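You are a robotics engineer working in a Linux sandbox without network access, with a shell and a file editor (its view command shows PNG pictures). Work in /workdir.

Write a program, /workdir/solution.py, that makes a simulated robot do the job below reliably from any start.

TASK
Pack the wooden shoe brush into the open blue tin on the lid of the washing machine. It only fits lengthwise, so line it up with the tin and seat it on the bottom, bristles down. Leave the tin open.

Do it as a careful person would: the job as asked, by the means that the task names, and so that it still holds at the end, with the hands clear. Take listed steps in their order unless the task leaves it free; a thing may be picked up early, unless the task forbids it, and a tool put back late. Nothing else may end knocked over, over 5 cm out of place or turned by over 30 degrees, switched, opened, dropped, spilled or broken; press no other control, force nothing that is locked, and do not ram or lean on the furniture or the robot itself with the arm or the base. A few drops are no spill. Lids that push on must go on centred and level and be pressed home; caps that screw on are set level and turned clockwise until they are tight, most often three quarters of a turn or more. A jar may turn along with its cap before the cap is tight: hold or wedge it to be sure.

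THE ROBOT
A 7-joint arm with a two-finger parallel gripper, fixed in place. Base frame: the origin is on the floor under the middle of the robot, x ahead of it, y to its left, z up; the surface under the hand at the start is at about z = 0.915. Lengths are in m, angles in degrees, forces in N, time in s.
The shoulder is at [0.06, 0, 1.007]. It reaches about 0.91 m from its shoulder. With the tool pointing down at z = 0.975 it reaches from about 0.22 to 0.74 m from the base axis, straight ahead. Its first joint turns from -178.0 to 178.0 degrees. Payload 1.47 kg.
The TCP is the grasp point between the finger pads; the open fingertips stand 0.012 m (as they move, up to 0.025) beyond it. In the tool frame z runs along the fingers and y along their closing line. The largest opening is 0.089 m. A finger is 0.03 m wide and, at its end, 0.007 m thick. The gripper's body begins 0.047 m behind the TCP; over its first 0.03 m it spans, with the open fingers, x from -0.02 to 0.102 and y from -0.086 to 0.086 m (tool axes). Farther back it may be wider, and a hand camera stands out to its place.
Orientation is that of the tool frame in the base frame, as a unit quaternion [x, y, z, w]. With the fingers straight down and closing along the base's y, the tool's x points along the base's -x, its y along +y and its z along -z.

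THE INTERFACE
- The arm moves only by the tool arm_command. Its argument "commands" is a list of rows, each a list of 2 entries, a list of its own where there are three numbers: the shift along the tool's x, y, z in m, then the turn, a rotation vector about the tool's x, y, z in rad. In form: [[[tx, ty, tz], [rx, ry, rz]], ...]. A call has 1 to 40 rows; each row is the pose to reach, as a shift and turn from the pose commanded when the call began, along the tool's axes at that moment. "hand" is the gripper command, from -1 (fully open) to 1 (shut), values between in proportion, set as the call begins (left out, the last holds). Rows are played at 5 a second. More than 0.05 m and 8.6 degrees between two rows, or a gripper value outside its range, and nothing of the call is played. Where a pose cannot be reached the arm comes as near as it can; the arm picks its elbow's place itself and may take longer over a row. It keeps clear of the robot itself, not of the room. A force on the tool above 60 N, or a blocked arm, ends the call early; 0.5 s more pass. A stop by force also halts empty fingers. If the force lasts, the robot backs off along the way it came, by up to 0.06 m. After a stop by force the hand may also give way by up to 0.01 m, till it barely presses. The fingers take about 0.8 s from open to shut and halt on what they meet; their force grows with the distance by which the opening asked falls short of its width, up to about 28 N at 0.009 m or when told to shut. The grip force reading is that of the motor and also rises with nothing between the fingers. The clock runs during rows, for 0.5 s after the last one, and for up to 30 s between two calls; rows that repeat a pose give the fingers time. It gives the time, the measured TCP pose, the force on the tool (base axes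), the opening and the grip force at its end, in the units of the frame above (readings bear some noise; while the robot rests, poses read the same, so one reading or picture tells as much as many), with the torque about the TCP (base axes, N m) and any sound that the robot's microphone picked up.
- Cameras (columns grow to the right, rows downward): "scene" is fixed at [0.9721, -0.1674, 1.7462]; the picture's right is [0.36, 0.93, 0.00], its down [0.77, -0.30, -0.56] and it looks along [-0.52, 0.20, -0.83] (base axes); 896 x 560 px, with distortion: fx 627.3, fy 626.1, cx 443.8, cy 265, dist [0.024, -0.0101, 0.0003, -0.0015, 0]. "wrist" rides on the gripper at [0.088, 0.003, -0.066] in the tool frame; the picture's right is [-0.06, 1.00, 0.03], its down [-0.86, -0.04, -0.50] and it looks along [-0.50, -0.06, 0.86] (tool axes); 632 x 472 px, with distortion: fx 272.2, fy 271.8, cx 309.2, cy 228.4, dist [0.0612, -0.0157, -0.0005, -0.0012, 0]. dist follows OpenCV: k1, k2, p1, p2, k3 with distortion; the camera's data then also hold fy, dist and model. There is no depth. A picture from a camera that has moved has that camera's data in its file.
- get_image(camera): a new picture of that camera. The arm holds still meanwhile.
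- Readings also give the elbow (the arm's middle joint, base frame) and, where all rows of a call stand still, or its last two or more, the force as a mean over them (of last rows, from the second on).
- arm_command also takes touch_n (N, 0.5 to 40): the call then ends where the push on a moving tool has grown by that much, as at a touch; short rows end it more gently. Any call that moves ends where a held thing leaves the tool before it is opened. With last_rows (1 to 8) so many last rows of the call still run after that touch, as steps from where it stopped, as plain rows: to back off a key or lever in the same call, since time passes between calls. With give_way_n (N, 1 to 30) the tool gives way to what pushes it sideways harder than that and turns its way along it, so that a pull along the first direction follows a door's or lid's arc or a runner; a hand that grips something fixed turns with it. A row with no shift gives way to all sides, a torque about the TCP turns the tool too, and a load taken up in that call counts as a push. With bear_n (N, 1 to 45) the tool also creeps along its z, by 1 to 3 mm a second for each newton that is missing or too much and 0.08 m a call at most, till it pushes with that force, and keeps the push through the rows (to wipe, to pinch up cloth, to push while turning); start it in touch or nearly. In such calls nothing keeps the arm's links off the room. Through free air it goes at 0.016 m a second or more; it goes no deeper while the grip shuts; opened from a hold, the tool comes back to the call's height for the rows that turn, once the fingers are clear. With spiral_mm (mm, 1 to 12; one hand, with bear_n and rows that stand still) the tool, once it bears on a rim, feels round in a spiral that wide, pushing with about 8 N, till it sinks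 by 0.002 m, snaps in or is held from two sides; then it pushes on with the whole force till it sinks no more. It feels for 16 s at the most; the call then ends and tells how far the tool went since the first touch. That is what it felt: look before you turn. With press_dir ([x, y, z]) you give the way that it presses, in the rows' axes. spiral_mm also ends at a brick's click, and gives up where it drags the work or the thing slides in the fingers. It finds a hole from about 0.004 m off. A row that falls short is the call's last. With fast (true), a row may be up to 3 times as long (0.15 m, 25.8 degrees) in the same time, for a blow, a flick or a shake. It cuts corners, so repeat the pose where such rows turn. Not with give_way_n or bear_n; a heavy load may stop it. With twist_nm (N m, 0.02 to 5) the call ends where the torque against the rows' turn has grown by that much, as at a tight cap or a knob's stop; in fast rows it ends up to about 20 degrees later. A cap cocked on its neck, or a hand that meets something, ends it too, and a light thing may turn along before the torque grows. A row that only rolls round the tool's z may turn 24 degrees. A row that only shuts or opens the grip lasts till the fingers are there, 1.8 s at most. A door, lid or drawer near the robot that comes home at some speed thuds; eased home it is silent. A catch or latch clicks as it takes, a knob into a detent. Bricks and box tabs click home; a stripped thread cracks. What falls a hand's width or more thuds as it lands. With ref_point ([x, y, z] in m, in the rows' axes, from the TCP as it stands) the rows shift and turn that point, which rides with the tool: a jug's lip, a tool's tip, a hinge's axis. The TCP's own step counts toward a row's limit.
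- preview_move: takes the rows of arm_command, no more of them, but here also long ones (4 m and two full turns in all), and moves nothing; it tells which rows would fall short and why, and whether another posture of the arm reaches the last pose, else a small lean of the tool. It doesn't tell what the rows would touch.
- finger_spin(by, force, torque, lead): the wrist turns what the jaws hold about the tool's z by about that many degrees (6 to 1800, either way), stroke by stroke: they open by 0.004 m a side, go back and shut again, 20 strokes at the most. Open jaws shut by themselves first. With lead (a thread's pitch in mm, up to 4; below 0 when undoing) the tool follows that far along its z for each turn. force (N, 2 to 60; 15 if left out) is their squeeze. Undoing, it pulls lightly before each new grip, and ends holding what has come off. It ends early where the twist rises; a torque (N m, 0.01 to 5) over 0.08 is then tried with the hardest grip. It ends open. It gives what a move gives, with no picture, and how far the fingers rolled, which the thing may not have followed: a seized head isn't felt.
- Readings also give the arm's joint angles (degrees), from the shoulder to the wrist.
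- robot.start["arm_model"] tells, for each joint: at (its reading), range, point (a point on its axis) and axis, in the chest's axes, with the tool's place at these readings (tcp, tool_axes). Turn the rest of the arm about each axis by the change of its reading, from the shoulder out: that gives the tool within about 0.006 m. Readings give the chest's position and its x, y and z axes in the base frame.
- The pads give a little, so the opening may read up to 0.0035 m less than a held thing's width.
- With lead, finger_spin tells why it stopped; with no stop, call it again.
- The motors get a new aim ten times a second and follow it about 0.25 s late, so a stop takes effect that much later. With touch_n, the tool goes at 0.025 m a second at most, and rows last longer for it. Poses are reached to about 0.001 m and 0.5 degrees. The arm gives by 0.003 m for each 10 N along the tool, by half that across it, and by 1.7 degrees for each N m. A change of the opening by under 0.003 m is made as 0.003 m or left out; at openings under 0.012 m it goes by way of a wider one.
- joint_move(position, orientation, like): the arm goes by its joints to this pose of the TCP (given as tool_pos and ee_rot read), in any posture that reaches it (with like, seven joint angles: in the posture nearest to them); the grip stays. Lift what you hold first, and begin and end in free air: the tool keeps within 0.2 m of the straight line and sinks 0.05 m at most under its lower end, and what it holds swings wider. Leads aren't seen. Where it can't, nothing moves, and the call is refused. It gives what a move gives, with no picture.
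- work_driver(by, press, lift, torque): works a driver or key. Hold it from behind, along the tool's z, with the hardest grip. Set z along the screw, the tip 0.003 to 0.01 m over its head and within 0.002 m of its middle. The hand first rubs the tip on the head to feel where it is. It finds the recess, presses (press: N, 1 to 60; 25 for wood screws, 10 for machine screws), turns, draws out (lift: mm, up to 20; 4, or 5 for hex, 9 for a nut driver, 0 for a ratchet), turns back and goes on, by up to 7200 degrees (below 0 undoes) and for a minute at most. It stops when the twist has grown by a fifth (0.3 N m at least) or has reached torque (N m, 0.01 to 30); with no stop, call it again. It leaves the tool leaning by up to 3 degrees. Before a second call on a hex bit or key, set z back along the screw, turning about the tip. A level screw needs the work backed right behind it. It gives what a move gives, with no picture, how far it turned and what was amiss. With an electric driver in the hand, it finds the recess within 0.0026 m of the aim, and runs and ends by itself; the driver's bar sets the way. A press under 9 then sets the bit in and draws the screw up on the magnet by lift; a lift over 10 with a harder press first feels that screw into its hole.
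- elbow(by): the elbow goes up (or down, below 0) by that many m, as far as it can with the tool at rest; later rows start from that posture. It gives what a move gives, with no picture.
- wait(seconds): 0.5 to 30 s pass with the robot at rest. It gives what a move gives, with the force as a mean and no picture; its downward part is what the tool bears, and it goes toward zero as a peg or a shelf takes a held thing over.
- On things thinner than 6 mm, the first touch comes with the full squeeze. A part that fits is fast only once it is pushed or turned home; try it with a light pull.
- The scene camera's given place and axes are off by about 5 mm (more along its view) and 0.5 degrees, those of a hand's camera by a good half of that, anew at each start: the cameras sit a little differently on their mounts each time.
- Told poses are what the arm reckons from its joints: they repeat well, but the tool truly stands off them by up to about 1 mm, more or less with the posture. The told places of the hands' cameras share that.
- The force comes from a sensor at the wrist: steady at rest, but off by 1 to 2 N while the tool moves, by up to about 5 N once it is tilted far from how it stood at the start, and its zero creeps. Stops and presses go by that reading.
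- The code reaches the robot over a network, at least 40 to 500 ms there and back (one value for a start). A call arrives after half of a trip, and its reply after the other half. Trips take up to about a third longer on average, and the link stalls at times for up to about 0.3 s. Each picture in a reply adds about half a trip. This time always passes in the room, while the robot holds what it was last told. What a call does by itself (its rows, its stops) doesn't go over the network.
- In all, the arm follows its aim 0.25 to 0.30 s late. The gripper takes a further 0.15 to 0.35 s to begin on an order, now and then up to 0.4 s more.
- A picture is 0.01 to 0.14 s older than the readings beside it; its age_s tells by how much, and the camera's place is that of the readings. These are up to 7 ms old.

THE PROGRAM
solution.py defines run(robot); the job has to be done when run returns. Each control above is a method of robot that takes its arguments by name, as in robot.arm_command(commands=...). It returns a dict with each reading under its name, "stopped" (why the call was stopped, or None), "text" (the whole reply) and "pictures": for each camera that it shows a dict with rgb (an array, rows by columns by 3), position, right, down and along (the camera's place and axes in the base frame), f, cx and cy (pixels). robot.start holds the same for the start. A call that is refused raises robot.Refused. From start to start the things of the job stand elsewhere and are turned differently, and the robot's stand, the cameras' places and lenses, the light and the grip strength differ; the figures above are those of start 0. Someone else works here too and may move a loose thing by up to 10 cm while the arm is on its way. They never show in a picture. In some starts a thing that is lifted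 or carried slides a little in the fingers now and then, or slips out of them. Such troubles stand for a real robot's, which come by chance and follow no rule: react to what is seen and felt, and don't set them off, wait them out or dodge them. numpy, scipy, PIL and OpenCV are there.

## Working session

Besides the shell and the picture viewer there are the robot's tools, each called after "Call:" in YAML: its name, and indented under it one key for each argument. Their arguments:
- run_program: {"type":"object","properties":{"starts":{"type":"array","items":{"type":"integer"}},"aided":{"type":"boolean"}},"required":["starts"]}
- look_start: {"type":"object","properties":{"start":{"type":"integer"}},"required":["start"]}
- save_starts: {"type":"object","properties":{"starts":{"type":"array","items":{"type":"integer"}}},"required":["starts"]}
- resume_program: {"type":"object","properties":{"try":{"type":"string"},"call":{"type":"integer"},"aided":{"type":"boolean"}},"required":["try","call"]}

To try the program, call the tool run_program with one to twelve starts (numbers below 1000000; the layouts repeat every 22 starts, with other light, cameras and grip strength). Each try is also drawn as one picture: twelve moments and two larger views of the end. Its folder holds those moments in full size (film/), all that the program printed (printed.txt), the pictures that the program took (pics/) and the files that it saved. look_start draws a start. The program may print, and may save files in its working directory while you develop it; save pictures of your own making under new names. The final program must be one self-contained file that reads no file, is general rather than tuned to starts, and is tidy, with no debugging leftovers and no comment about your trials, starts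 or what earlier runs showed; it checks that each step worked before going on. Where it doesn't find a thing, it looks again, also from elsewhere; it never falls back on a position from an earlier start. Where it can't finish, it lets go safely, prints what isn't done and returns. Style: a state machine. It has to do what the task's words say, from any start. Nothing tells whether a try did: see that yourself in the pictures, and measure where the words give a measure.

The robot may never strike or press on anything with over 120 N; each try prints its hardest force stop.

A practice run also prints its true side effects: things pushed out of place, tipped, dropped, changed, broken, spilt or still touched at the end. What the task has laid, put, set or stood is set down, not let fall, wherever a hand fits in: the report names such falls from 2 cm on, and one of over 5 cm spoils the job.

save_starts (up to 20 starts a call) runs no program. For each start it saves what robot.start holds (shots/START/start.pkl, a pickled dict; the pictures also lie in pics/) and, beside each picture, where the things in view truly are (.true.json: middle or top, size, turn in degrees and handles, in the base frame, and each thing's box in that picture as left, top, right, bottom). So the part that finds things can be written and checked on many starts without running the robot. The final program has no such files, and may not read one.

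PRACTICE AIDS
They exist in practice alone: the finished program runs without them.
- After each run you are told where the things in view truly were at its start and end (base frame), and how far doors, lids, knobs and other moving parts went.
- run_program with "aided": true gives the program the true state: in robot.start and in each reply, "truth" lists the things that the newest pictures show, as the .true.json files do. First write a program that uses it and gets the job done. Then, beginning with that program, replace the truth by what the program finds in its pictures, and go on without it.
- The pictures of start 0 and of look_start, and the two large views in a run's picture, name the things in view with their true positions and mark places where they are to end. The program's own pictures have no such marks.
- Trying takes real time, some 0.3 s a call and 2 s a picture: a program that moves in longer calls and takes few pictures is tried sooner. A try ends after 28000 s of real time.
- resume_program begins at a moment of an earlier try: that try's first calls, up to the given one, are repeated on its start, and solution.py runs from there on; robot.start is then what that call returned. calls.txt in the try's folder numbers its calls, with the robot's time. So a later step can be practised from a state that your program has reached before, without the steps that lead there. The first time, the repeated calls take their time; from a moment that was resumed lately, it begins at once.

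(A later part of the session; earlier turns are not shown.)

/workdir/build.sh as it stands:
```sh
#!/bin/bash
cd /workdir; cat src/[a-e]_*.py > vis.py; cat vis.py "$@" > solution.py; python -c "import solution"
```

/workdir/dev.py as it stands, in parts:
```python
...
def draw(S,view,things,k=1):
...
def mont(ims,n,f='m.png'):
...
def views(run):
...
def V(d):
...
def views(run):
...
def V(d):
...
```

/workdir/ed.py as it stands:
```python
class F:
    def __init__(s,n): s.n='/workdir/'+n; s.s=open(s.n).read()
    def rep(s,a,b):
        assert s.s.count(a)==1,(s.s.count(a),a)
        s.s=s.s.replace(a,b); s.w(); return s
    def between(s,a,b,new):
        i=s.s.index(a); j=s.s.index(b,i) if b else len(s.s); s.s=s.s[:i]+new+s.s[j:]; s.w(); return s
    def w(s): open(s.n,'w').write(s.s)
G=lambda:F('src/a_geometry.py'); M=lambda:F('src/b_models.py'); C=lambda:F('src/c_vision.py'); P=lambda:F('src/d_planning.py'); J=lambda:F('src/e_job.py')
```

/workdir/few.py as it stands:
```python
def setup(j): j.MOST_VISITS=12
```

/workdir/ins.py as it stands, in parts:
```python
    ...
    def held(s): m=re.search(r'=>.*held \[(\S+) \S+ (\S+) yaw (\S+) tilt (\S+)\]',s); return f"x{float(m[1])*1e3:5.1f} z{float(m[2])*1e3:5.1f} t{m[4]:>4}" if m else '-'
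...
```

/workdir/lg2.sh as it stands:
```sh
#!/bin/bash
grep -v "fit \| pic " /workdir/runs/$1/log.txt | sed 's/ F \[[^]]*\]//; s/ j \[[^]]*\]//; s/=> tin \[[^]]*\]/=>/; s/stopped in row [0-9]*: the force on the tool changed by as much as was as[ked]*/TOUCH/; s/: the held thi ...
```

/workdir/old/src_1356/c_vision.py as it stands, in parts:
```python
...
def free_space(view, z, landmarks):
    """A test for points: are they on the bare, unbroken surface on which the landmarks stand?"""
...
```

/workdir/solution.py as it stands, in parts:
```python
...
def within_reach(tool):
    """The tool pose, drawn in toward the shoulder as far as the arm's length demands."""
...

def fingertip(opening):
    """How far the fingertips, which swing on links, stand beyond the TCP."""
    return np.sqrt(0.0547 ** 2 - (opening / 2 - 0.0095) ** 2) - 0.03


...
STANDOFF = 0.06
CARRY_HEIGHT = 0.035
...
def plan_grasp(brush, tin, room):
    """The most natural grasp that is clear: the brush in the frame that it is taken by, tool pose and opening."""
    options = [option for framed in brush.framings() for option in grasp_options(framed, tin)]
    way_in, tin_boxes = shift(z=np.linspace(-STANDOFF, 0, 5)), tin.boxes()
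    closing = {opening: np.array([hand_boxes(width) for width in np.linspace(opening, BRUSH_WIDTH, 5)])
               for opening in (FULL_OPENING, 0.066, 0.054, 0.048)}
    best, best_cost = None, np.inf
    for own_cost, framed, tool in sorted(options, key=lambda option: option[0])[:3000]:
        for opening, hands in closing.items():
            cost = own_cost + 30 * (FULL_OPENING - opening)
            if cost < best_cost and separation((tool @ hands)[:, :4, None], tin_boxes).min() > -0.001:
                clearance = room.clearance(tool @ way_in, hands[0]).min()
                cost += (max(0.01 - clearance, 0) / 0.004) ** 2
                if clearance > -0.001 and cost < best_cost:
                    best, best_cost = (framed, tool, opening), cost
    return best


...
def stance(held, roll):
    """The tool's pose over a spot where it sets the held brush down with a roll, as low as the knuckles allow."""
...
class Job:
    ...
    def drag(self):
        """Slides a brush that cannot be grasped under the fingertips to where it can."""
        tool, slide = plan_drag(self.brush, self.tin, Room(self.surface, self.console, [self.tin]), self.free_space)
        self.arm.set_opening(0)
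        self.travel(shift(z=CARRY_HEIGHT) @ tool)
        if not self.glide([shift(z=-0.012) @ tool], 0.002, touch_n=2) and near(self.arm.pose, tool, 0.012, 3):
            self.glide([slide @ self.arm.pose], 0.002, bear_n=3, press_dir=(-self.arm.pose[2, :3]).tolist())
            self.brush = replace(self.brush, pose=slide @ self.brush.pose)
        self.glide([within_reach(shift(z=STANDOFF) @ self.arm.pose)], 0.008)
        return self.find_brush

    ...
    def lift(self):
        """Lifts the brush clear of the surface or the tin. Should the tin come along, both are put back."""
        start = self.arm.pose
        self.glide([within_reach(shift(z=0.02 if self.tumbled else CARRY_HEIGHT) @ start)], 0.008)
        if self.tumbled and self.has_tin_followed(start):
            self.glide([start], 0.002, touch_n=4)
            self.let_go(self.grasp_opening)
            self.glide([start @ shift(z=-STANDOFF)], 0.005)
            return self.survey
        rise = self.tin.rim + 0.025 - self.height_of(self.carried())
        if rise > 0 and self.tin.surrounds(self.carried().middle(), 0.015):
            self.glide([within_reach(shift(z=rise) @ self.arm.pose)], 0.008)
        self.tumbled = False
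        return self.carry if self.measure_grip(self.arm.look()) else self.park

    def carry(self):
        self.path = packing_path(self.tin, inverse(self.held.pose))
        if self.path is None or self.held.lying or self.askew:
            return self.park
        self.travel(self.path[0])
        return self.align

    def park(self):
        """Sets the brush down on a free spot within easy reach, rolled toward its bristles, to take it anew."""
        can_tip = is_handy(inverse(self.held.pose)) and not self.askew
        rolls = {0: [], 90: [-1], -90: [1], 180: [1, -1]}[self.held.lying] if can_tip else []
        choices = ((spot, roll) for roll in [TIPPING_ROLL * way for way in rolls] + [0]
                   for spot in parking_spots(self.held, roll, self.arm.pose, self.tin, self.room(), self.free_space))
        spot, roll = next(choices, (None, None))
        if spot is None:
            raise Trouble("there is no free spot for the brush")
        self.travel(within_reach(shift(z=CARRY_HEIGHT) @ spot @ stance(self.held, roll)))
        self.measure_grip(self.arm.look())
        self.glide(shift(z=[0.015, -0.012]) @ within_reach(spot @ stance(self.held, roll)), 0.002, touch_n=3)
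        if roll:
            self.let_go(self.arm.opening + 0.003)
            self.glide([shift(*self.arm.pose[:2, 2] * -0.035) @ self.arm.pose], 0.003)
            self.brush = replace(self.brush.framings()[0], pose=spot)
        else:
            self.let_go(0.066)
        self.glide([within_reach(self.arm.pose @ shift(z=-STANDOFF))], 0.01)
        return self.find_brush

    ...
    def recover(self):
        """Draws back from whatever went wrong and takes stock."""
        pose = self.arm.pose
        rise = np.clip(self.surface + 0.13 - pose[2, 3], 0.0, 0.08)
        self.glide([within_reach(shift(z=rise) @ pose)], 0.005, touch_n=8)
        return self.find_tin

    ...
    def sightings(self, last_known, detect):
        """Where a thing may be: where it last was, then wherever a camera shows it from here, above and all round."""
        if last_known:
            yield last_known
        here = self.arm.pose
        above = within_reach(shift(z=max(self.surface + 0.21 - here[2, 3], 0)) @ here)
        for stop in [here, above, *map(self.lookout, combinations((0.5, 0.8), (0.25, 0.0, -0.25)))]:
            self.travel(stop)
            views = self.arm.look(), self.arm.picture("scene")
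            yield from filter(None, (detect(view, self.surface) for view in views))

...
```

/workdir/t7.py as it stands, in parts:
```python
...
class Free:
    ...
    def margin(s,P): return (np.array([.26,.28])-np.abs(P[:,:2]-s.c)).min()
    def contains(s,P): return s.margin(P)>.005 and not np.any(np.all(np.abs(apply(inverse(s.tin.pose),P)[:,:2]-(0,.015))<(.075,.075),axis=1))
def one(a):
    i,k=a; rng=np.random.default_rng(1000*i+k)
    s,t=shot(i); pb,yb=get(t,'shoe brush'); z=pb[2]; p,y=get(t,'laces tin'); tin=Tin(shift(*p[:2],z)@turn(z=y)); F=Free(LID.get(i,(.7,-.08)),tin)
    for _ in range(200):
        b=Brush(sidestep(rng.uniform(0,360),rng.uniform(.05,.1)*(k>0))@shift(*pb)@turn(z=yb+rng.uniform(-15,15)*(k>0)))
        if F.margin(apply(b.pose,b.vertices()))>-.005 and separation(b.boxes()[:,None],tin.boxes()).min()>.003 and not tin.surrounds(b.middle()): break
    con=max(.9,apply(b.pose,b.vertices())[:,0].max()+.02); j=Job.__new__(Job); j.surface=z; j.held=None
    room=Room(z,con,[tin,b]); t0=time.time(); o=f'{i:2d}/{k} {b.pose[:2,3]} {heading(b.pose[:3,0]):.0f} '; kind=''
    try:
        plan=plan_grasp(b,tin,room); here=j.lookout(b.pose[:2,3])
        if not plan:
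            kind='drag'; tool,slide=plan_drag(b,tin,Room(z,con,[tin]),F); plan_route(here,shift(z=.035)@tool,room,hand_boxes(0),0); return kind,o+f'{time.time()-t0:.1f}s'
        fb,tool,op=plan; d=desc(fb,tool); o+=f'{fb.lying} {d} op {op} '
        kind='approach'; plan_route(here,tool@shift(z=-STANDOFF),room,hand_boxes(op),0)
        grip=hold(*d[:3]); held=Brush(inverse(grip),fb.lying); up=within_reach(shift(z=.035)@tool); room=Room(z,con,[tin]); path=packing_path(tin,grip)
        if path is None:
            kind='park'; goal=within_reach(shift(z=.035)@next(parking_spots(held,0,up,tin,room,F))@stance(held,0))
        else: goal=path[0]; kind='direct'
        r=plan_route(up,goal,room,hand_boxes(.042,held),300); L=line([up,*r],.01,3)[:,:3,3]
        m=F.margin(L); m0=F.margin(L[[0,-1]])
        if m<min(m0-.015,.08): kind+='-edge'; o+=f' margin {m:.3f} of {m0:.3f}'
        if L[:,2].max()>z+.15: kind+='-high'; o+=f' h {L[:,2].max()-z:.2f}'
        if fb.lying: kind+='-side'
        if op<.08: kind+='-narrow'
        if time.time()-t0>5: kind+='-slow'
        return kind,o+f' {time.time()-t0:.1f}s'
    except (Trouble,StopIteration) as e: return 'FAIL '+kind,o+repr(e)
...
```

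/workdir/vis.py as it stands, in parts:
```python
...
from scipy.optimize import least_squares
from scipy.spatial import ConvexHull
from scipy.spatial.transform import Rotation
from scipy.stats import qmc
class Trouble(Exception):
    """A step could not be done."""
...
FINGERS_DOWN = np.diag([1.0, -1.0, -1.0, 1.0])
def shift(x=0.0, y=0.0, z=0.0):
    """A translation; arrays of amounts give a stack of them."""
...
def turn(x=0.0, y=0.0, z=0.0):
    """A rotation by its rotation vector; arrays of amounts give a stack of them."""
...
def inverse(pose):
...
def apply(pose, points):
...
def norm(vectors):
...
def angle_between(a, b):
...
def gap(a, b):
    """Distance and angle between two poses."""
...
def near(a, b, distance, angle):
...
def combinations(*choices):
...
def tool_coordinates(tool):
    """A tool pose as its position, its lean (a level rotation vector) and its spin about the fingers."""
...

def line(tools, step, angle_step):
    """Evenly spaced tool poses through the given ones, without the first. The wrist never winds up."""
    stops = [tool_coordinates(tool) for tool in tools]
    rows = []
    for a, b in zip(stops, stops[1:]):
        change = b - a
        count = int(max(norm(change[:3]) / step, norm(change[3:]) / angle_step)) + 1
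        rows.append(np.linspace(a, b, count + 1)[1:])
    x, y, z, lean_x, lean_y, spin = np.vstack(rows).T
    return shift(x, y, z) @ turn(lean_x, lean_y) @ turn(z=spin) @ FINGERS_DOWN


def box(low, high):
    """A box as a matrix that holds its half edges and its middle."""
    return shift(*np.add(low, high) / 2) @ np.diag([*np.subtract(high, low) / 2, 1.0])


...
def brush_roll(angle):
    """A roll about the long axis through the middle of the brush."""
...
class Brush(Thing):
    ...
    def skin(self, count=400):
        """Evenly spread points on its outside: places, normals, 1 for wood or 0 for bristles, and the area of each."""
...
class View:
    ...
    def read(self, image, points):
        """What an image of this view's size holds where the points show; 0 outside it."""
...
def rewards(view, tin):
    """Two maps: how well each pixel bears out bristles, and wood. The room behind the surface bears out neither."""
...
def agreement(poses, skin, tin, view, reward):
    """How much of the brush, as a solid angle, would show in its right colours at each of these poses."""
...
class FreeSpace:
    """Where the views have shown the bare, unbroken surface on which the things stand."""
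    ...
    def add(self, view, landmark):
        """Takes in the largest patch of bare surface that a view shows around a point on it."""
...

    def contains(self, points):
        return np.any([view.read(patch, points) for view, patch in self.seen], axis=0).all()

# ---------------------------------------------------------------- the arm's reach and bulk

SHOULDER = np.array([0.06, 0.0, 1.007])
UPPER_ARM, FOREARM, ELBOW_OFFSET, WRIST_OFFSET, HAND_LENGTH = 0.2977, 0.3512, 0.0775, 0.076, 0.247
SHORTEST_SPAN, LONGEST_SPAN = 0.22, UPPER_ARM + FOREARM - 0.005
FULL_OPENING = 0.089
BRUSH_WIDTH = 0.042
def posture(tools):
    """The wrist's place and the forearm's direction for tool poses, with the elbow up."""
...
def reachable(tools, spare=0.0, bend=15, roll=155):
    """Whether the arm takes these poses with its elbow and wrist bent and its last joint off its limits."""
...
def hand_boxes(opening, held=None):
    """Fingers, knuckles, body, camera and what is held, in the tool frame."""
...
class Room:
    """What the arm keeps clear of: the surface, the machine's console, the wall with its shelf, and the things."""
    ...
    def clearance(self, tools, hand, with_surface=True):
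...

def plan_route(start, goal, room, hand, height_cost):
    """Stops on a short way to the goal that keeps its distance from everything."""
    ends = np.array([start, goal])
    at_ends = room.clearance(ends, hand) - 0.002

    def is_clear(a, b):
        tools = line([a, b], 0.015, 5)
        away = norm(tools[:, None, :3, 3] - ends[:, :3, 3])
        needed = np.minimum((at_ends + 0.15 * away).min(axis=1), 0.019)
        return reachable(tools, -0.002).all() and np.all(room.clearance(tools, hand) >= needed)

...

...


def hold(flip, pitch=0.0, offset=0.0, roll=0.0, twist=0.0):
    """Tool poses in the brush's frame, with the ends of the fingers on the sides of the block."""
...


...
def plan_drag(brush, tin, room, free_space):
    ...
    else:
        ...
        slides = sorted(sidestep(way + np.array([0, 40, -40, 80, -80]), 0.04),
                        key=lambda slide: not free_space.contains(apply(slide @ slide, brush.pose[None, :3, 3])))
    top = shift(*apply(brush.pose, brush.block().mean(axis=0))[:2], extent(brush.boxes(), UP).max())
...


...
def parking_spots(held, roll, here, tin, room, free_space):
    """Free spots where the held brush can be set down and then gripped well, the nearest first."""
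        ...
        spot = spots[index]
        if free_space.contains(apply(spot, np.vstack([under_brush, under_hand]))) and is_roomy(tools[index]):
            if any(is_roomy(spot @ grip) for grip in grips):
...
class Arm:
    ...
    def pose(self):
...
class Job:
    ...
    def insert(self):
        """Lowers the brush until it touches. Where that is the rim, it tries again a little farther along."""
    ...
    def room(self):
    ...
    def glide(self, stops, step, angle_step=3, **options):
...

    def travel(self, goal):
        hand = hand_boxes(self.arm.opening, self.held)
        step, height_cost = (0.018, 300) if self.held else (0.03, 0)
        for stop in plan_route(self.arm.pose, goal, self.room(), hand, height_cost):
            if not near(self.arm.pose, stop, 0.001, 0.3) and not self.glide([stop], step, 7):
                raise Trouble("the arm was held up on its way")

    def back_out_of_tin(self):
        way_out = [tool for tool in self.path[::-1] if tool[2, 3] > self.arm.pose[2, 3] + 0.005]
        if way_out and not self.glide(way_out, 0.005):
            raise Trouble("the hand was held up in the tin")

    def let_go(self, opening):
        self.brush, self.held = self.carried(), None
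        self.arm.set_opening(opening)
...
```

```bash
cd /workdir && cat > /tmp/e.py <<'E'
from ed import *
G().rep("from scipy.spatial import ConvexHull\n","from scipy.sparse import csgraph, csr_matrix\nfrom scipy.spatial import ConvexHull, KDTree\n")
G().between("def line(","def box(",'''def tool_poses(coordinates):
    x, y, z, lean_x, lean_y, spin = coordinates.T
    return shift(x, y, z) @ turn(lean_x, lean_y) @ turn(z=spin) @ FINGERS_DOWN


def line(tools, step, angle_step):
    """Evenly spaced tool poses through the given ones, without the first. The wrist never winds up."""
    stops = [tool_coordinates(tool) for tool in tools]
    rows = []
    for a, b in zip(stops, stops[1:]):
        change = b - a
        count = int(max(norm(change[:3]) / step, norm(change[3:]) / angle_step)) + 1
        rows.append(np.linspace(a, b, count + 1)[1:])
    return tool_poses(np.vstack(rows))


''')
C().between("    def contains(",None,'''    def contains(self, points):
        return np.any([view.read(patch, points) for view, patch in self.seen], axis=0)

    def margin(self, surface):
        """A function that tells how far points lie inside the edge of the surface."""
        grid = combinations(np.arange(0.3, 1.0, 0.01), np.arange(-0.5, 0.5, 0.01), [surface])
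        sides = ConvexHull(grid[self.contains(grid), :2]).equations
        return lambda points: -(points[:, :2] @ sides[:, :2].T + sides[:, 2]).max(axis=1)
''')
p=P()
p.rep("free_space.contains(apply(slide @ slide, brush.pose[None, :3, 3])))","free_space.contains(apply(slide @ slide, brush.pose[None, :3, 3]))[0])")
p.rep("np.vstack([under_brush, under_hand]))) and is_roomy","np.vstack([under_brush, under_hand]))).all() and is_roomy")
p.between("def plan_route(","def hold(",'''def cheapest_path(costs):
    """The nodes on the cheapest way through a graph, from its first node to its last."""
    totals, previous = csgraph.dijkstra(costs, directed=False, indices=0, return_predecessors=True)
    if np.isinf(totals[-1]):
        raise Trouble("there is no clear way for the arm")
    path = [len(totals) - 1]
    while path[0]:
        path.insert(0, previous[path[0]])
    return path


def lattice(start, goal):
    """Tool poses all over the surface, in each stage of the turn from start to goal, with these two first and last.

    Also returns their places in a space where neighbours lie about 1 apart.
    """
    a, b = tool_coordinates(start), tool_coordinates(goal)
    stages = int(norm(b[3:] - a[3:]) / 25) + 1
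    heights = np.arange(min(a[2], b[2]), max(a[2], b[2]) + 0.17, 0.025)
    nodes = combinations(np.arange(0.35, 0.9, 0.035), np.arange(-0.35, 0.36, 0.035), heights, range(stages + 1))
    nodes = np.vstack([(*a[:3], 0), nodes, (*b[:3], stages)])
    tools = tool_poses(np.c_[nodes[:, :3], a[3:] + (b - a)[3:] * nodes[:, 3:] / stages])
    return tools, nodes / (0.035, 0.035, 0.025, 1)


def plan_route(start, goal, room, hand, risk):
    """Stops on a short way to the goal that keeps its distance from everything. risk weighs the places on the way."""
    ends = np.array([start, goal])
    at_ends = room.clearance(ends, hand) - 0.002

    def is_clear(tools):
        clear = reachable(tools, -0.002)
        away = norm(tools[clear, None, :3, 3] - ends[:, :3, 3])
        clear[clear] = room.clearance(tools[clear], hand) >= np.minimum((at_ends + 0.15 * away).min(axis=1), 0.019)
        return clear

    def leg_cost(a, b):
        tools = line([a, b], 0.015, 5)
        return 0.1 + gap(a, b)[0] * risk(tools[:, :3, 3]).mean() if is_clear(tools).all() else np.inf

    if leg_cost(start, goal) < np.inf:
        return [goal]
    tools, places = lattice(start, goal)
    usable = np.r_[True, is_clear(tools[1:-1]), True]
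    tools, tree = tools[usable], KDTree(places[usable])
    links = [(end, other) for end in (0, tree.n - 1) for other in tree.query(tree.data[end], min(60, tree.n))[1][1:]]
    a, b = np.unique(np.vstack([tree.query_pairs(1.8, output_type="ndarray"), np.sort(links)]), axis=0).T
    risks = risk(tools[:, :3, 3])
    graph = csr_matrix((norm((tree.data[a] - tree.data[b]) * (1, 1, 0.7, 0.3)) * (risks[a] + risks[b]), (a, b)), (tree.n,) * 2)
    for _ in range(150):
        path = cheapest_path(graph)
        blocked = [sorted(leg) for leg in zip(path, path[1:]) if leg_cost(*tools[list(leg)]) == np.inf]
        if not blocked:
            break
        graph[tuple(np.transpose(blocked))] = np.inf
    stops = tools[path]
    short_cuts = np.zeros((len(stops), len(stops)))
    short_cuts[np.triu_indices(len(stops), 1)] = [leg_cost(*leg) for leg in itertools.combinations(stops, 2)]
    return stops[cheapest_path(short_cuts)[1:]]


''')
j=J()
j.between("    def travel(","    def back_out",'''    def travel(self, goal):
        hand = hand_boxes(self.arm.opening, self.held)
        for stop in plan_route(self.arm.pose, goal, self.room(), hand, self.risk()):
            if not near(self.arm.pose, stop, 0.001, 0.3) and not self.glide([stop], 0.018 if self.held else 0.03, 7):
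                raise Trouble("the arm was held up on its way")

    def risk(self):
        """A weight for the places on a way: the brush is carried low, and well inside the edge of the surface."""
        if not self.held:
            return lambda points: np.ones(len(points))
        margin = self.free_space.margin(self.surface)
        return lambda points: 1 + 300 * (points[:, 2] - self.surface) ** 2 + 300 * np.maximum(0.07 - margin(points), 0)

''')
E
PYTHONPATH=.:$PYTHONPATH python /tmp/e.py; ./build.sh hook.py few.py; python - <<'E'
s=open('t7.py').read()
s=s.replace("def contains(s,P): return s.margin(P)>.005 and not np.any(np.all(np.abs(apply(inverse(s.tin.pose),P)[:,:2]-(0,.015))<(.075,.075),axis=1))","def contains(s,P): return np.array([s.margin(P)>.005 and not np.any(np.all(np.abs(apply(inverse(s.tin.pose),P)[:,:2]-(0,.015))<(.075,.075),axis=1))])")
s=s.replace("hand_boxes(0),0)","hand_boxes(0),ONE)").replace("hand_boxes(op),0)","hand_boxes(op),ONE)").replace("held),300)","held),lambda P:1+300*(P[:,2]-z)**2+300*np.maximum(.075-(np.array([.26,.28])-np.abs(P[:,:2]-F.c)).min(1),0)); o+=f'n{len(r)}'")
s=s.replace("def one(a)","ONE=lambda P:np.ones(len(P))\ndef one(a)")
open('t7.py','w').write(s)
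E
time OMP_NUM_THREADS=1 python t7.py 20 | cut -c1-270 | sed 's/np.float64//' | head -70
```

```text
Counter({'direct': 343, 'park': 46, 'direct-edge': 27, 'direct-high': 12, 'direct-edge-high': 4, 'direct-narrow': 2, 'park-high': 2, 'park-high-narrow-slow': 2, 'park-high-slow': 1, 'park-high-narrow': 1})
direct-edge  9/0 [ 0.515 -0.053] 117 0 (180, 10, (0.0), 0, 0) op 0.089 n3 margin 0.042 of 0.062 0.5s
direct-edge  9/1 [ 0.579 -0.038] 128 0 (180, 0, (0.0), 0, 0) op 0.089 n4 margin 0.042 of 0.121 0.5s
direct-edge  9/12 [0.502 0.036] 108 0 (180, 0, (-0.0), 0, 0) op 0.089 n4 margin 0.042 of 0.062 0.6s
direct-edge  9/13 [ 0.583 -0.109] 109 0 (180, 15, (0.012), 12, 20) op 0.089 n5 margin 0.042 of 0.109 4.3s
direct-edge  9/15 [ 0.597 -0.005] 113 0 (180, 0, (0.0), 0, 0) op 0.089 n4 margin 0.042 of 0.121 0.5s
direct-edge  9/19 [0.567 0.004] 117 0 (180, 0, (-0.0), 0, 0) op 0.089 n5 margin 0.042 of 0.118 0.5s
direct-edge  9/3 [ 0.569 -0.016] 117 0 (180, 0, (0.0), 0, 0) op 0.089 n4 margin 0.042 of 0.120 0.5s
direct-edge  9/5 [0.555 0.021] 128 0 (180, 0, (-0.0), 0, 0) op 0.089 n5 margin 0.042 of 0.101 0.5s
direct-edge  9/7 [ 0.569 -0.019] 109 0 (180, 5, (0.0), 0, 0) op 0.089 n6 margin 0.042 of 0.119 0.6s
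direct-edge 12/0 [0.698 0.164] -151 0 (180, 5, (0.0), 0, 0) op 0.089 n5 margin 0.048 of 0.124 0.8s
direct-edge 12/1 [0.648 0.225] -152 0 (180, 0, (0.0), 0, 0) op 0.089 n4 margin 0.048 of 0.065 0.7s
direct-edge 12/10 [0.692 0.227] -165 0 (180, 5, (-0.0), 0, 0) op 0.089 n4 margin 0.048 of 0.064 0.7s
direct-edge 12/12 [0.745 0.082] -146 0 (180, 10, (0.0), 0, 0) op 0.089 n5 margin 0.048 of 0.132 0.9s
direct-edge 12/13 [0.745 0.184] -164 0 (180, 10, (-0.0), 0, 0) op 0.089 n4 margin 0.048 of 0.103 0.9s
direct-edge 12/14 [0.683 0.075] -155 0 (180, 0, (0.0), 0, 0) op 0.089 n6 margin 0.048 of 0.134 1.0s
direct-edge 12/15 [0.747 0.218] -156 0 (180, 15, (-0.0), 0, 0) op 0.089 n5 margin 0.048 of 0.072 0.8s
direct-edge 12/17 [0.65  0.179] -159 0 (180, 0, (-0.0), 0, 0) op 0.089 n4 margin 0.048 of 0.110 0.6s
direct-edge 12/18 [0.651 0.106] -159 0 (180, 0, (-0.0), 0, 0) op 0.089 n4 margin 0.048 of 0.134 0.7s
direct-edge 12/19 [0.704 0.075] -139 0 (180, 0, (0.0), 0, 0) op 0.089 n5 margin 0.048 of 0.134 0.8s
direct-edge 12/4 [0.622 0.219] -143 0 (180, 0, (0.0), 0, 0) op 0.089 n4 margin 0.048 of 0.071 0.9s
direct-edge 12/5 [0.65  0.221] -142 0 (180, 0, (0.0), 0, 0) op 0.089 n4 margin 0.048 of 0.068 1.0s
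direct-edge 12/6 [0.747 0.142] -143 0 (180, 10, (0.0), 0, 0) op 0.089 n4 margin 0.048 of 0.132 0.9s
direct-edge 12/7 [0.712 0.095] -157 0 (180, 5, (-0.0), 0, 0) op 0.089 n7 margin 0.048 of 0.133 0.9s
direct-edge 12/9 [0.626 0.164] -163 0 (180, 0, (0.0), 0, 0) op 0.089 n4 margin 0.048 of 0.125 0.8s
direct-edge 13/18 [ 0.803 -0.11 ] -3 0 (0, -15, (-0.0), 0, 0) op 0.089 n6 margin 0.019 of 0.081 0.8s
direct-edge 13/9 [ 0.801 -0.106] -6 0 (0, -15, (0.0), 0, 0) op 0.089 n5 margin 0.019 of 0.081 0.9s
direct-edge 14/5 [0.769 0.06 ] -79 0 (0, -5, (-0.012), 12, 0) op 0.089 n3 margin 0.040 of 0.070 1.1s
direct-edge-high  9/14 [ 0.572 -0.092] 115 0 (180, 5, (0.012), 6, 20) op 0.089 n4 margin 0.042 of 0.111 h 0.18 2.2s
direct-edge-high  9/16 [ 0.606 -0.077] 130 0 (180, 10, (0.012), 0, 0) op 0.089 n4 margin 0.042 of 0.110 h 0.16 0.7s
direct-edge-high  9/17 [ 0.595 -0.02 ] 103 0 (180, 0, (0.0), 0, 0) op 0.089 n6 margin 0.077 of 0.121 h 0.18 0.7s
direct-edge-high  9/2 [ 0.573 -0.082] 115 0 (0, 15, (0.012), 0, -10) op 0.089 n4 margin 0.077 of 0.114 h 0.18 2.1s
direct-high  3/7 [0.697 0.149] 59 0 (0, 0, (-0.0), 0, 0) op 0.089 n4 h 0.23 0.9s
direct-high  9/6 [0.507 0.012] 103 0 (180, 0, (-0.0), 0, 0) op 0.089 n4 h 0.18 0.7s
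direct-high 13/10 [ 0.838 -0.1  ] -5 0 (0, -20, (-0.012), 0, 0) op 0.089 n7 h 0.23 1.2s
direct-high 13/11 [ 0.837 -0.171] -20 0 (0, -20, (-0.012), 12, 0) op 0.089 n5 h 0.23 0.7s
direct-high 13/12 [ 0.819 -0.063] -18 0 (0, -15, (-0.012), 0, 0) op 0.089 n5 h 0.23 0.7s
direct-high 13/13 [ 0.813 -0.084] -26 0 (0, -15, (-0.012), 0, 0) op 0.089 n5 h 0.23 0.8s
direct-high 13/14 [ 0.818 -0.135] -18 0 (0, -20, (-0.0), 0, 0) op 0.089 n6 h 0.23 0.7s
direct-high 13/15 [ 0.833 -0.151] -19 0 (0, -20, (-0.012), 0, 0) op 0.089 n5 h 0.23 0.7s
direct-high 13/17 [ 0.875 -0.06 ] -25 0 (0, -20, (-0.012), 18, -10) op 0.089 n5 h 0.23 0.7s
direct-high 13/2 [ 0.837 -0.093] -4 0 (0, -20, (-0.012), 0, 0) op 0.089 n7 h 0.23 0.9s
direct-high 13/5 [ 0.857 -0.035] -6 0 (0, -20, (-0.012), 12, -10) op 0.089 n5 h 0.23 0.9s
direct-high 13/6 [ 0.823 -0.156] 1 0 (0, -20, (-0.012), 0, 0) op 0.089 n5 h 0.23 1.1s
direct-narrow 14/0 [0.822 0.012] -74 0 (0, -15, (-0.0), 12, 10) op 0.066 n2 1.1s
direct-narrow 14/10 [ 0.783 -0.037] -59 0 (0, -20, (0.0), 0, 0) op 0.048 n3 3.4s
park-high 14/1 [ 0.879 -0.058] -75 0 (0, -40, (-0.012), 12, 20) op 0.089 n3 h 0.15 2.2s
park-high 14/19 [0.919 0.011] -60 0 (0, -50, (-0.0), 12, 20) op 0.089 n5 h 0.15 1.0s
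park-high-narrow 14/15 [ 0.865 -0.048] -84 0 (0, -25, (-0.0), 18, 20) op 0.066 n4 h 0.18 2.2s
park-high-narrow-slow 14/11 [ 0.789 -0.052] -69 0 (0, -30, (-0.012), -12, 20) op 0.066 n4 h 0.16 7.8s
park-high-narrow-slow 14/4 [ 0.787 -0.06 ] -60 0 (0, -35, (-0.012), -18, 10) op 0.066 n4 h 0.15 8.8s
park-high-slow 14/9 [ 0.786 -0.04 ] -80 0 (0, -25, (-0.012), -12, 40) op 0.089 n5 h 0.16 7.1s
real	2m55.097s
user	5m4.637s
sys	0m32.934s
```

```bash
cd /workdir && cat > /tmp/e.py <<'E'
from ed import *
p=P()
p.rep("""                clearance = room.clearance(tool @ way_in, hands[0]).min()
""","""                clearance = room.clearance(np.array([*tool @ way_in, raised(tool, CARRY_HEIGHT)]), hands[0]).min()
""")
p.rep("def fingertip(",'''def raised(tool, rise):
    return within_reach(shift(z=rise) @ tool)


def fingertip(''')
j=J()
j.rep("within_reach(shift(z=STANDOFF) @ self.arm.pose)","raised(self.arm.pose, STANDOFF)")
j.rep("within_reach(shift(z=0.02 if self.tumbled else CARRY_HEIGHT) @ start)","raised(start, 0.02 if self.tumbled else CARRY_HEIGHT)")
j.rep("within_reach(shift(z=rise) @ self.arm.pose)","raised(self.arm.pose, rise)")
j.rep("within_reach(shift(z=CARRY_HEIGHT) @ spot @ stance(self.held, roll))","raised(spot @ stance(self.held, roll), CARRY_HEIGHT)")
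j.rep("within_reach(shift(z=rise) @ pose)","raised(pose, rise)")
j.rep("within_reach(shift(z=max(self.surface + 0.21 - here[2, 3], 0)) @ here)","raised(here, max(self.surface + 0.21 - here[2, 3], 0))")
E
PYTHONPATH=.:$PYTHONPATH python /tmp/e.py; ./build.sh hook.py few.py; python - <<'E'
s=open('/workdir/solution.py').read()
s=s.replace("rolls = {0: [], 90: [-1], -90: [1], 180: [1, -1]}[self.held.lying] if can_tip else []","""self.wrong = getattr(self,'wrong',True) and self.held.lying != 180
        rolls = ({0: [1,-1], 90: [1], -90: [-1]} if self.wrong else {0: [], 90: [-1], -90: [1], 180: [1, -1]})[self.held.lying] if can_tip else []""")
s=s.replace("if self.path is None or self.held.lying or self.askew:","if self.path is None or self.held.lying or self.askew or getattr(self,'wrong',True):")
open('/workdir/solution.py','w').write(s)
E
```

```text
(no output)
```

Call:
run_program:
  starts: [12,2,4]
  aided: true

```text
start 12: the program ran to its end; ended at 255 s after 161 calls; force stops 0; side effects: none; picture: runs/021_start12/film.png
truly, at the start (base frame, m): shoe brush middle [0.698, 0.164, 0.945], turned -151.0 degrees; laces tin top [0.579, -0.084, 0.927], turned -45.0 degrees
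truly, at the end (base frame, m): shoe brush middle [0.581, -0.081, 0.949], turned 135.0 degrees; laces tin top [0.579, -0.083, 0.927], turned -45.0 degrees; laces tin lid middle [0.623, -0.039, 1.032], turned to 110.0 degrees (shut 0.0, open 110.0); laces tin middle [0.579, -0.083, 0.955], turned -45.0 degrees; washer lid middle [0.702, 0.003, 0.92], turned to -0.0 degrees (shut 0.0, open 100.0); open polish tin middle [0.816, -0.161, 0.933], turned 7.0 degrees
truly, parts that move: laces tin lid turns from 0 (shut) to 110 (open) degrees: 110 at the start, 110 to 110 on the way, 110 at the end; washer lid turns from 0 (shut) to 100 (open) degrees: -0 at the start, -0 to -0 on the way, -0 at the end
Done: the brush lies in the open tin, bristles down.
T B A G B A G L C park B A G L C park B A G L C park B A G L !Slipped R T B S A G L C park B A G L !Slipped R T B A G L C align insert release verify t=255

start 2: the program ran to its end; ended at 370 s after 221 calls; force stops 0; side effects: none; picture: runs/021_start2/film.png
truly, at the start (base frame, m): shoe brush middle [0.791, 0.026, 0.944], turned -8.0 degrees
truly, at the end (base frame, m): shoe brush middle [0.726, 0.015, 0.944], turned 58.0 degrees; laces tin top [0.63, -0.105, 0.926], turned 176.0 degrees; laces tin lid middle [0.626, -0.167, 1.031], turned to 110.0 degrees (shut 0.0, open 110.0); laces tin middle [0.63, -0.105, 0.954], turned 176.0 degrees; washer lid middle [0.706, -0.129, 0.919], turned to -0.0 degrees (shut 0.0, open 100.0); open polish tin middle [0.798, -0.14, 0.931], turned -5.0 degrees
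truly, parts that move: laces tin lid turns from 0 (shut) to 110 (open) degrees: 110 at the start, 110 to 110 on the way, 110 at the end; washer lid turns from 0 (shut) to 100 (open) degrees: -0 at the start, -0 to -0 on the way, -0 at the end; washer cycle dial turns from 0 (shut) to 275 (open) degrees: 0 at the start, 0 to 0 on the way, 0 at the end; washer start button slides from 0 (shut) to 4 (open) mm: -0 at the start, -0 to -0 on the way, -0 at the end
Not done: the brush is not known to be seated in the tin, because the step 'find_brush' keeps failing.
T B A G L C park B A G L !Slipped R T B A G L C park !Trouble R !Slipped R T B A G L !Slipped R T B A G L C park !Slipped R T B A G L park !Trouble R !Slipped R T B A G L C park !Slipped R T B A G L C park B A G L C park B S A G B S A G B S A G t=370

start 4: the program ran to its end; ended at 190 s after 111 calls; force stops 0; side effects: none; picture: runs/021_start4/film.png
truly, at the start (base frame, m): shoe brush middle [0.686, 0.12, 0.939], turned -127.0 degrees; laces tin top [0.532, 0.029, 0.921], turned 138.0 degrees; laces tin lid middle [0.491, -0.017, 1.026], turned to 110.0 degrees (shut 0.0, open 110.0)
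truly, at the end (base frame, m): shoe brush middle [0.529, 0.025, 0.943], turned 139.0 degrees; laces tin top [0.532, 0.029, 0.921], turned 138.0 degrees; laces tin lid middle [0.491, -0.017, 1.026], turned to 110.0 degrees (shut 0.0, open 110.0); laces tin middle [0.532, 0.029, 0.949], turned 138.0 degrees; washer lid middle [0.665, -0.003, 0.913], turned to -0.0 degrees (shut 0.0, open 100.0); open polish tin middle [0.762, -0.048, 0.926], turned 5.0 degrees
truly, parts that move: laces tin lid turns from 0 (shut) to 110 (open) degrees: 110 at the start, 110 to 110 on the way, 110 at the end; washer lid turns from 0 (shut) to 100 (open) degrees: -0 at the start, -0 to -0 on the way, -0 at the end
Done: the brush lies in the open tin, bristles down.
T B A B A G L C park B A G L C park B A G L C park B A G L C park B A G L C align insert release verify t=190
```

```bash
cd /workdir && ./lg2.sh 021_start2 | grep -B9 -A6 "EXC Trouble" | cut -c1-150; echo ......; ./lg2.sh 021_start2 | tail -24; grep -B3 "EXC Trouble" runs/021_start2/log.txt | cut -c1-250
```

```text
grasp
47 t73 15r {touch_n: 4} [0.6590 0.0634 0.9717 y-4.4 t0.3] w 0.0889   brush:[0.661 0.062] z0.924 y-4.0 t0 s tin:[0.63 -0.105] z0.924 y176.0 t0
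49 t75 2r {hand: 1.0} [0.6591 0.0634 0.9719 y-4.4 t0.2] w 0.0422   brush:[0.661 0.062] z0.924 y-4.0 t0 s tin:[0.63 -0.105] z0.924 y176.0 t0
=>  held [0.0002 -0.0005 0.0484 y0.1 t0.2] 0 carried [0.6593 0.0637 0.9235 y-4.5 t0.0]
lift
50 t77 5r  [0.6589 0.0633 1.0064 y-4.4 t0.3] w 0.0422   brush:[0.661 0.062] z0.959 y-4.0 t0 s tin:[0.63 -0.105] z0.924 y176.0 t0
=>  held [0.0009 -0.0004 0.0478 y0.0 t0.2] 0 carried [0.6597 0.0635 0.9586 y-4.4 t0.4]
carry
park
EXC Trouble(there is no clear way for the arm)
recover
52 t82 10r {touch_n: 8} [0.6588 0.0634 1.0523 y-4.4 t0.3] w 0.0262 stopped in row 10 SLIP  brush:[0.657 0.063] z0.924 y-8.0 t0 s tin:[0.63 -0.105] z0.
53 t83 2r {hand: 1.0} [0.6589 0.0634 1.0522 y-4.4 t0.3] w 0.0   brush:[0.657 0.063] z0.924 y-8.0 t0 s tin:[0.63 -0.105] z0.924 y176.0 t0
EXC Slipped()
=>  brush [0.6599 0.0636 1.0044 y-4.4 t0.4] 0 
recover
--
=>  brush [0.6903 0.0014 0.9230 y13.3 t0.0] 0 
grasp
99 t158 15r {touch_n: 4} [0.7021 0.0043 0.9711 y13.3 t0.3] w 0.0889   brush:[0.691 0.0] z0.924 y14.0 t0 s tin:[0.63 -0.105] z0.924 y176.0 t0
101 t160 2r {hand: 1.0} [0.7022 0.0039 0.9711 y13.1 t0.3] w 0.0422   brush:[0.691 0.0] z0.924 y13.0 t0 s tin:[0.63 -0.105] z0.924 y176.0 t0
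=>  held [-0.0124 -0.0003 0.0470 y-0.5 t0.3] 0 carried [0.6902 0.0015 0.9240 y13.6 t0.0]
lift
102 t162 5r  [0.7022 0.0041 1.0061 y13.1 t0.3] w 0.038   brush:[0.692 0.003] z0.925 y3.0 t2 s tin:[0.63 -0.105] z0.924 y176.0 t0
=>  held [-0.0124 -0.0003 0.0470 y-0.5 t0.3] 0 carried [0.6903 0.0016 0.9590 y13.6 t0.2]
park
EXC Trouble(there is no clear way for the arm)
recover
104 t165 10r {touch_n: 8} [0.7021 0.0043 1.0074 y13.1 t0.5] w 0.0 stopped in row 1 SLIP   brush:[0.693 0.004] z0.924 y-1.0 t0 s tin:[0.63 -0.105] z0.9
105 t166 2r {hand: 1.0} [0.7021 0.0043 1.0072 y13.1 t0.3] w 0.0   brush:[0.693 0.004] z0.924 y-1.0 t0 s tin:[0.63 -0.105] z0.924 y176.0 t0
EXC Slipped()
=>  brush [0.6902 0.0018 0.9601 y13.6 t0.2] 0 
recover
......
193 t318 5r  [0.5218 -0.1965 1.1421 y-27.0 t42.8] w 0.0889   brush:[0.726 0.015] z0.924 y58.0 t180 s tin:[0.63 -0.105] z0.924 y176.0 t0
195 t320 7r  [0.6996 -0.1143 1.1327 y-10.2 t30.1] w 0.0889   brush:[0.726 0.015] z0.924 y58.0 t180 s tin:[0.63 -0.105] z0.924 y176.0 t0
=>  brush [0.7266 0.0171 0.9222 y-122.4 t0.4] 180 
approach
197 t329 11r  [0.7230 0.0133 1.0299 y57.7 t5.2] w 0.0889   brush:[0.726 0.015] z0.924 y58.0 t180 s tin:[0.63 -0.105] z0.924 y176.0 t0
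grasp
200 t334 15r {touch_n: 4} [0.7262 0.0153 0.9714 y58.0 t4.4] w 0.0889   brush:[0.726 0.015] z0.924 y58.0 t180 s tin:[0.63 -0.105] z0.924 y176.0 t0
202 t336 6r  [0.7231 0.0114 1.0293 y57.4 t4.8] w 0.0889   brush:[0.726 0.015] z0.924 y58.0 t180 s tin:[0.63 -0.105] z0.924 y176.0 t0
find_brush
203 t339 9r  [0.6670 0.0157 1.1334 y1.7 t30.0] w 0.0889   brush:[0.726 0.015] z0.924 y58.0 t180 s tin:[0.63 -0.105] z0.924 y176.0 t0
=>  
survey
205 t343 5r  [0.5707 -0.0906 1.1320 y-10.3 t30.0] w 0.0889   brush:[0.726 0.015] z0.924 y58.0 t180 s tin:[0.63 -0.105] z0.924 y176.0 t0
207 t345 5r  [0.5606 0.0205 1.1412 y6.7 t42.7] w 0.0889   brush:[0.726 0.015] z0.924 y58.0 t180 s tin:[0.63 -0.105] z0.924 y176.0 t0
209 t347 5r  [0.4531 -0.0704 1.1322 y-10.4 t29.9] w 0.0889   brush:[0.726 0.015] z0.924 y58.0 t180 s tin:[0.63 -0.105] z0.924 y176.0 t0
211 t349 5r  [0.5213 -0.1986 1.1423 y-27.6 t42.6] w 0.0889   brush:[0.726 0.015] z0.924 y58.0 t180 s tin:[0.63 -0.105] z0.924 y176.0 t0
213 t351 7r  [0.6987 -0.1126 1.1330 y-10.0 t30.0] w 0.0889   brush:[0.726 0.015] z0.924 y58.0 t180 s tin:[0.63 -0.105] z0.924 y176.0 t0
=>  brush [0.7257 0.0168 0.9228 y-122.5 t1.6] 180 
approach
215 t360 11r  [0.7215 0.0053 1.0304 y57.3 t9.6] w 0.0889   brush:[0.726 0.015] z0.924 y58.0 t180 s tin:[0.63 -0.105] z0.924 y176.0 t0
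grasp
218 t365 16r {touch_n: 4} [0.7256 0.0140 0.9705 y57.2 t9.1] w 0.0889   brush:[0.726 0.015] z0.924 y58.0 t180 s tin:[0.63 -0.105] z0.924 y176.0 t0
220 t368 7r  [0.7215 0.0053 1.0304 y57.2 t9.7] w 0.0889   brush:[0.726 0.015] z0.924 y58.0 t180 s tin:[0.63 -0.105] z0.924 y176.0 t0
221 t370 10r  [0.6619 0.0041 1.1325 y0.6 t29.9] w 0.0889   brush:[0.726 0.015] z0.924 y58.0 t180 s tin:[0.63 -0.105] z0.924 y176.0 t0
STATE carry
  => tin [0.6300 -0.1029 0.9224 yaw 176.5 tilt 0.0]  held [0.0009 -0.0004 0.0478 yaw 0.0 tilt 0.2] 0 carried [0.6597 0.0635 0.9586 yaw -4.4 tilt 0.4]
STATE park
  EXC Trouble('there is no clear way for the arm')
--
     fit Brush [0.6997 0.0032 0.9343 yaw 12.9 tilt 7.6] sup 0.34 cov 0.80 {'lying': 0.0, 'scale': 1.0001, 'taper': 0.0033}
  => tin [0.6301 -0.1030 0.9229 yaw 176.5 tilt 0.0]  held [-0.0124 -0.0003 0.0470 yaw -0.5 tilt 0.3] 0 carried [0.6903 0.0016 0.9590 yaw 13.6 tilt 0.2]
STATE park
  EXC Trouble('there is no clear way for the arm')
```

```bash
cd /workdir && ./build.sh hook.py few.py; sed -n '/ 203 t339/,/ 205 t343/p' runs/021_start2/log.txt | grep fit | cut -c1-120; cat > /tmp/a.py <<'E'
from dev import *
import vis as S
from vis import *
np.set_printoptions(precision=3,suppress=True,linewidth=200)
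D=views('021_start2')
for n in (199,201,219):
    d=D[n]; v=V(d); b=d['brush']; print(n,agreement((b.pose@brush_roll(b.lying))[None],Brush(np.eye(4)).skin(300),d['tin'],v,rewards(v,d['tin'])))
mont([draw(S,V(D[n]),[D[m]['brush']]) for n,m in ((201,201),(204,201))]+[draw(S,V(D[103]),[])],3)
fs=FreeSpace()
for n in D:
    if n<51 and (D[n]['pose'][2,3]>1.12 or D[n]['cam']=='scene') and n!=3: fs.add(V(D[n]),np.array([.63,-.1,.924]))
d=D[51]; room=Room(d['surface'],.9,[d['tin']]); h=d['held']
for roll in (58,-58):
  for sp in itertools.islice(parking_spots(h,roll,d['pose'],d['tin'],room,fs),2):
    g=raised(sp@stance(h,roll),.035); print(roll,tool_coordinates(g),tool_coordinates(d['pose']),reachable(g[None]),room.clearance(g[None],hand_boxes(.042,h)))
    L=line([d['pose'],g],.015,5); print(reachable(L)*1,room.clearance(L,hand_boxes(.042,h)).min(),angle_between(posture(L)[1],L[:,:3,2]).round())
E
python - < /tmp/a.py
```

```text
     fit Brush [0.7878 -0.1013 0.9228 yaw -93.7 tilt 0.0] sup 0.15 cov 0.22 {'lying': 0.0, 'scale': 1.0003, 'taper': 0.0
     fit Brush [0.7312 0.0194 0.9228 yaw 57.7 tilt 0.0] sup 0.13 cov 0.09 {'lying': 0.0, 'scale': 0.9999, 'taper': 0.001
     fit Brush [0.7878 -0.1013 0.9228 yaw -93.7 tilt 0.0] sup 0.15 cov 0.22 {'lying': 0.0, 'scale': 1.0003, 'taper': 0.0
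     fit Brush [0.7312 0.0194 0.9228 yaw 57.7 tilt 0.0] sup 0.13 cov 0.09 {'lying': 0.0, 'scale': 0.9999, 'taper': 0.001
     fit Brush [0.8100 -0.1111 0.9228 yaw -125.4 tilt 0.0] sup 0.18 cov 0.30 {'lying': 90.0, 'scale': 1.0003, 'taper': -
     fit Brush [0.7275 0.0207 0.9228 yaw -124.2 tilt 0.0] sup 0.11 cov 0.55 {'lying': 90.0, 'scale': 1.0, 'taper': -0.0}
     fit Brush [0.7878 -0.1013 0.9228 yaw -93.7 tilt 0.0] sup 0.15 cov 0.22 {'lying': 0.0, 'scale': 1.0003, 'taper': 0.0
     fit Brush [0.7312 0.0194 0.9228 yaw 57.7 tilt 0.0] sup 0.13 cov 0.09 {'lying': 0.0, 'scale': 0.9999, 'taper': 0.001
     fit Brush [0.8100 -0.1111 0.9228 yaw -125.4 tilt 0.0] sup 0.18 cov 0.30 {'lying': 90.0, 'scale': 1.0003, 'taper': -
     fit Brush [0.7275 0.0207 0.9228 yaw -124.2 tilt 0.0] sup 0.11 cov 0.55 {'lying': 90.0, 'scale': 1.0, 'taper': -0.0}
     fit Brush [0.7238 0.0166 0.9224 yaw -122.2 tilt 0.0] sup 0.50 cov 0.83 {'lying': 180.0, 'scale': 0.9975, 'taper': -
     fit Brush [0.8136 -0.1199 0.9228 yaw 39.9 tilt 0.0] sup 0.20 cov 0.37 {'lying': 180.0, 'scale': 1.0004, 'taper': -0
     fit Brush [0.7714 0.1383 0.9228 yaw -5.1 tilt 0.0] sup 0.32 cov 0.09 {'lying': 180.0, 'scale': 1.0, 'taper': 0.0}
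     fit Brush [0.6028 -0.1063 0.9227 yaw -97.3 tilt 0.0] sup 0.16 cov 0.29 {'lying': 180.0, 'scale': 1.0001, 'taper': 0
199 [0.089]
201 [-0.051]
219 [-0.052]
-58 [  0.66    0.052   0.997 -29.109 -50.44   60.141] [ 0.659  0.063  1.006 -0.225  0.123 -4.357] [ True] [0.03]
[1 1 1 1 1 1 1 1 1 1 1 1 1 1 1 1 1 1] 0.013893272112936644 [74. 69. 65. 61. 57. 53. 50. 46. 43. 40. 38. 36. 34. 33. 33. 33. 34. 35.]
-58 [  0.64    0.052   0.997 -29.109 -50.44   60.141] [ 0.659  0.063  1.006 -0.225  0.123 -4.357] [ True] [0.03]
[1 1 1 1 1 1 1 1 1 1 1 1 1 1 1 1 1 1] 0.013893272112936617 [74. 69. 65. 61. 57. 53. 49. 46. 43. 40. 38. 36. 34. 33. 33. 33. 34. 36.]
```

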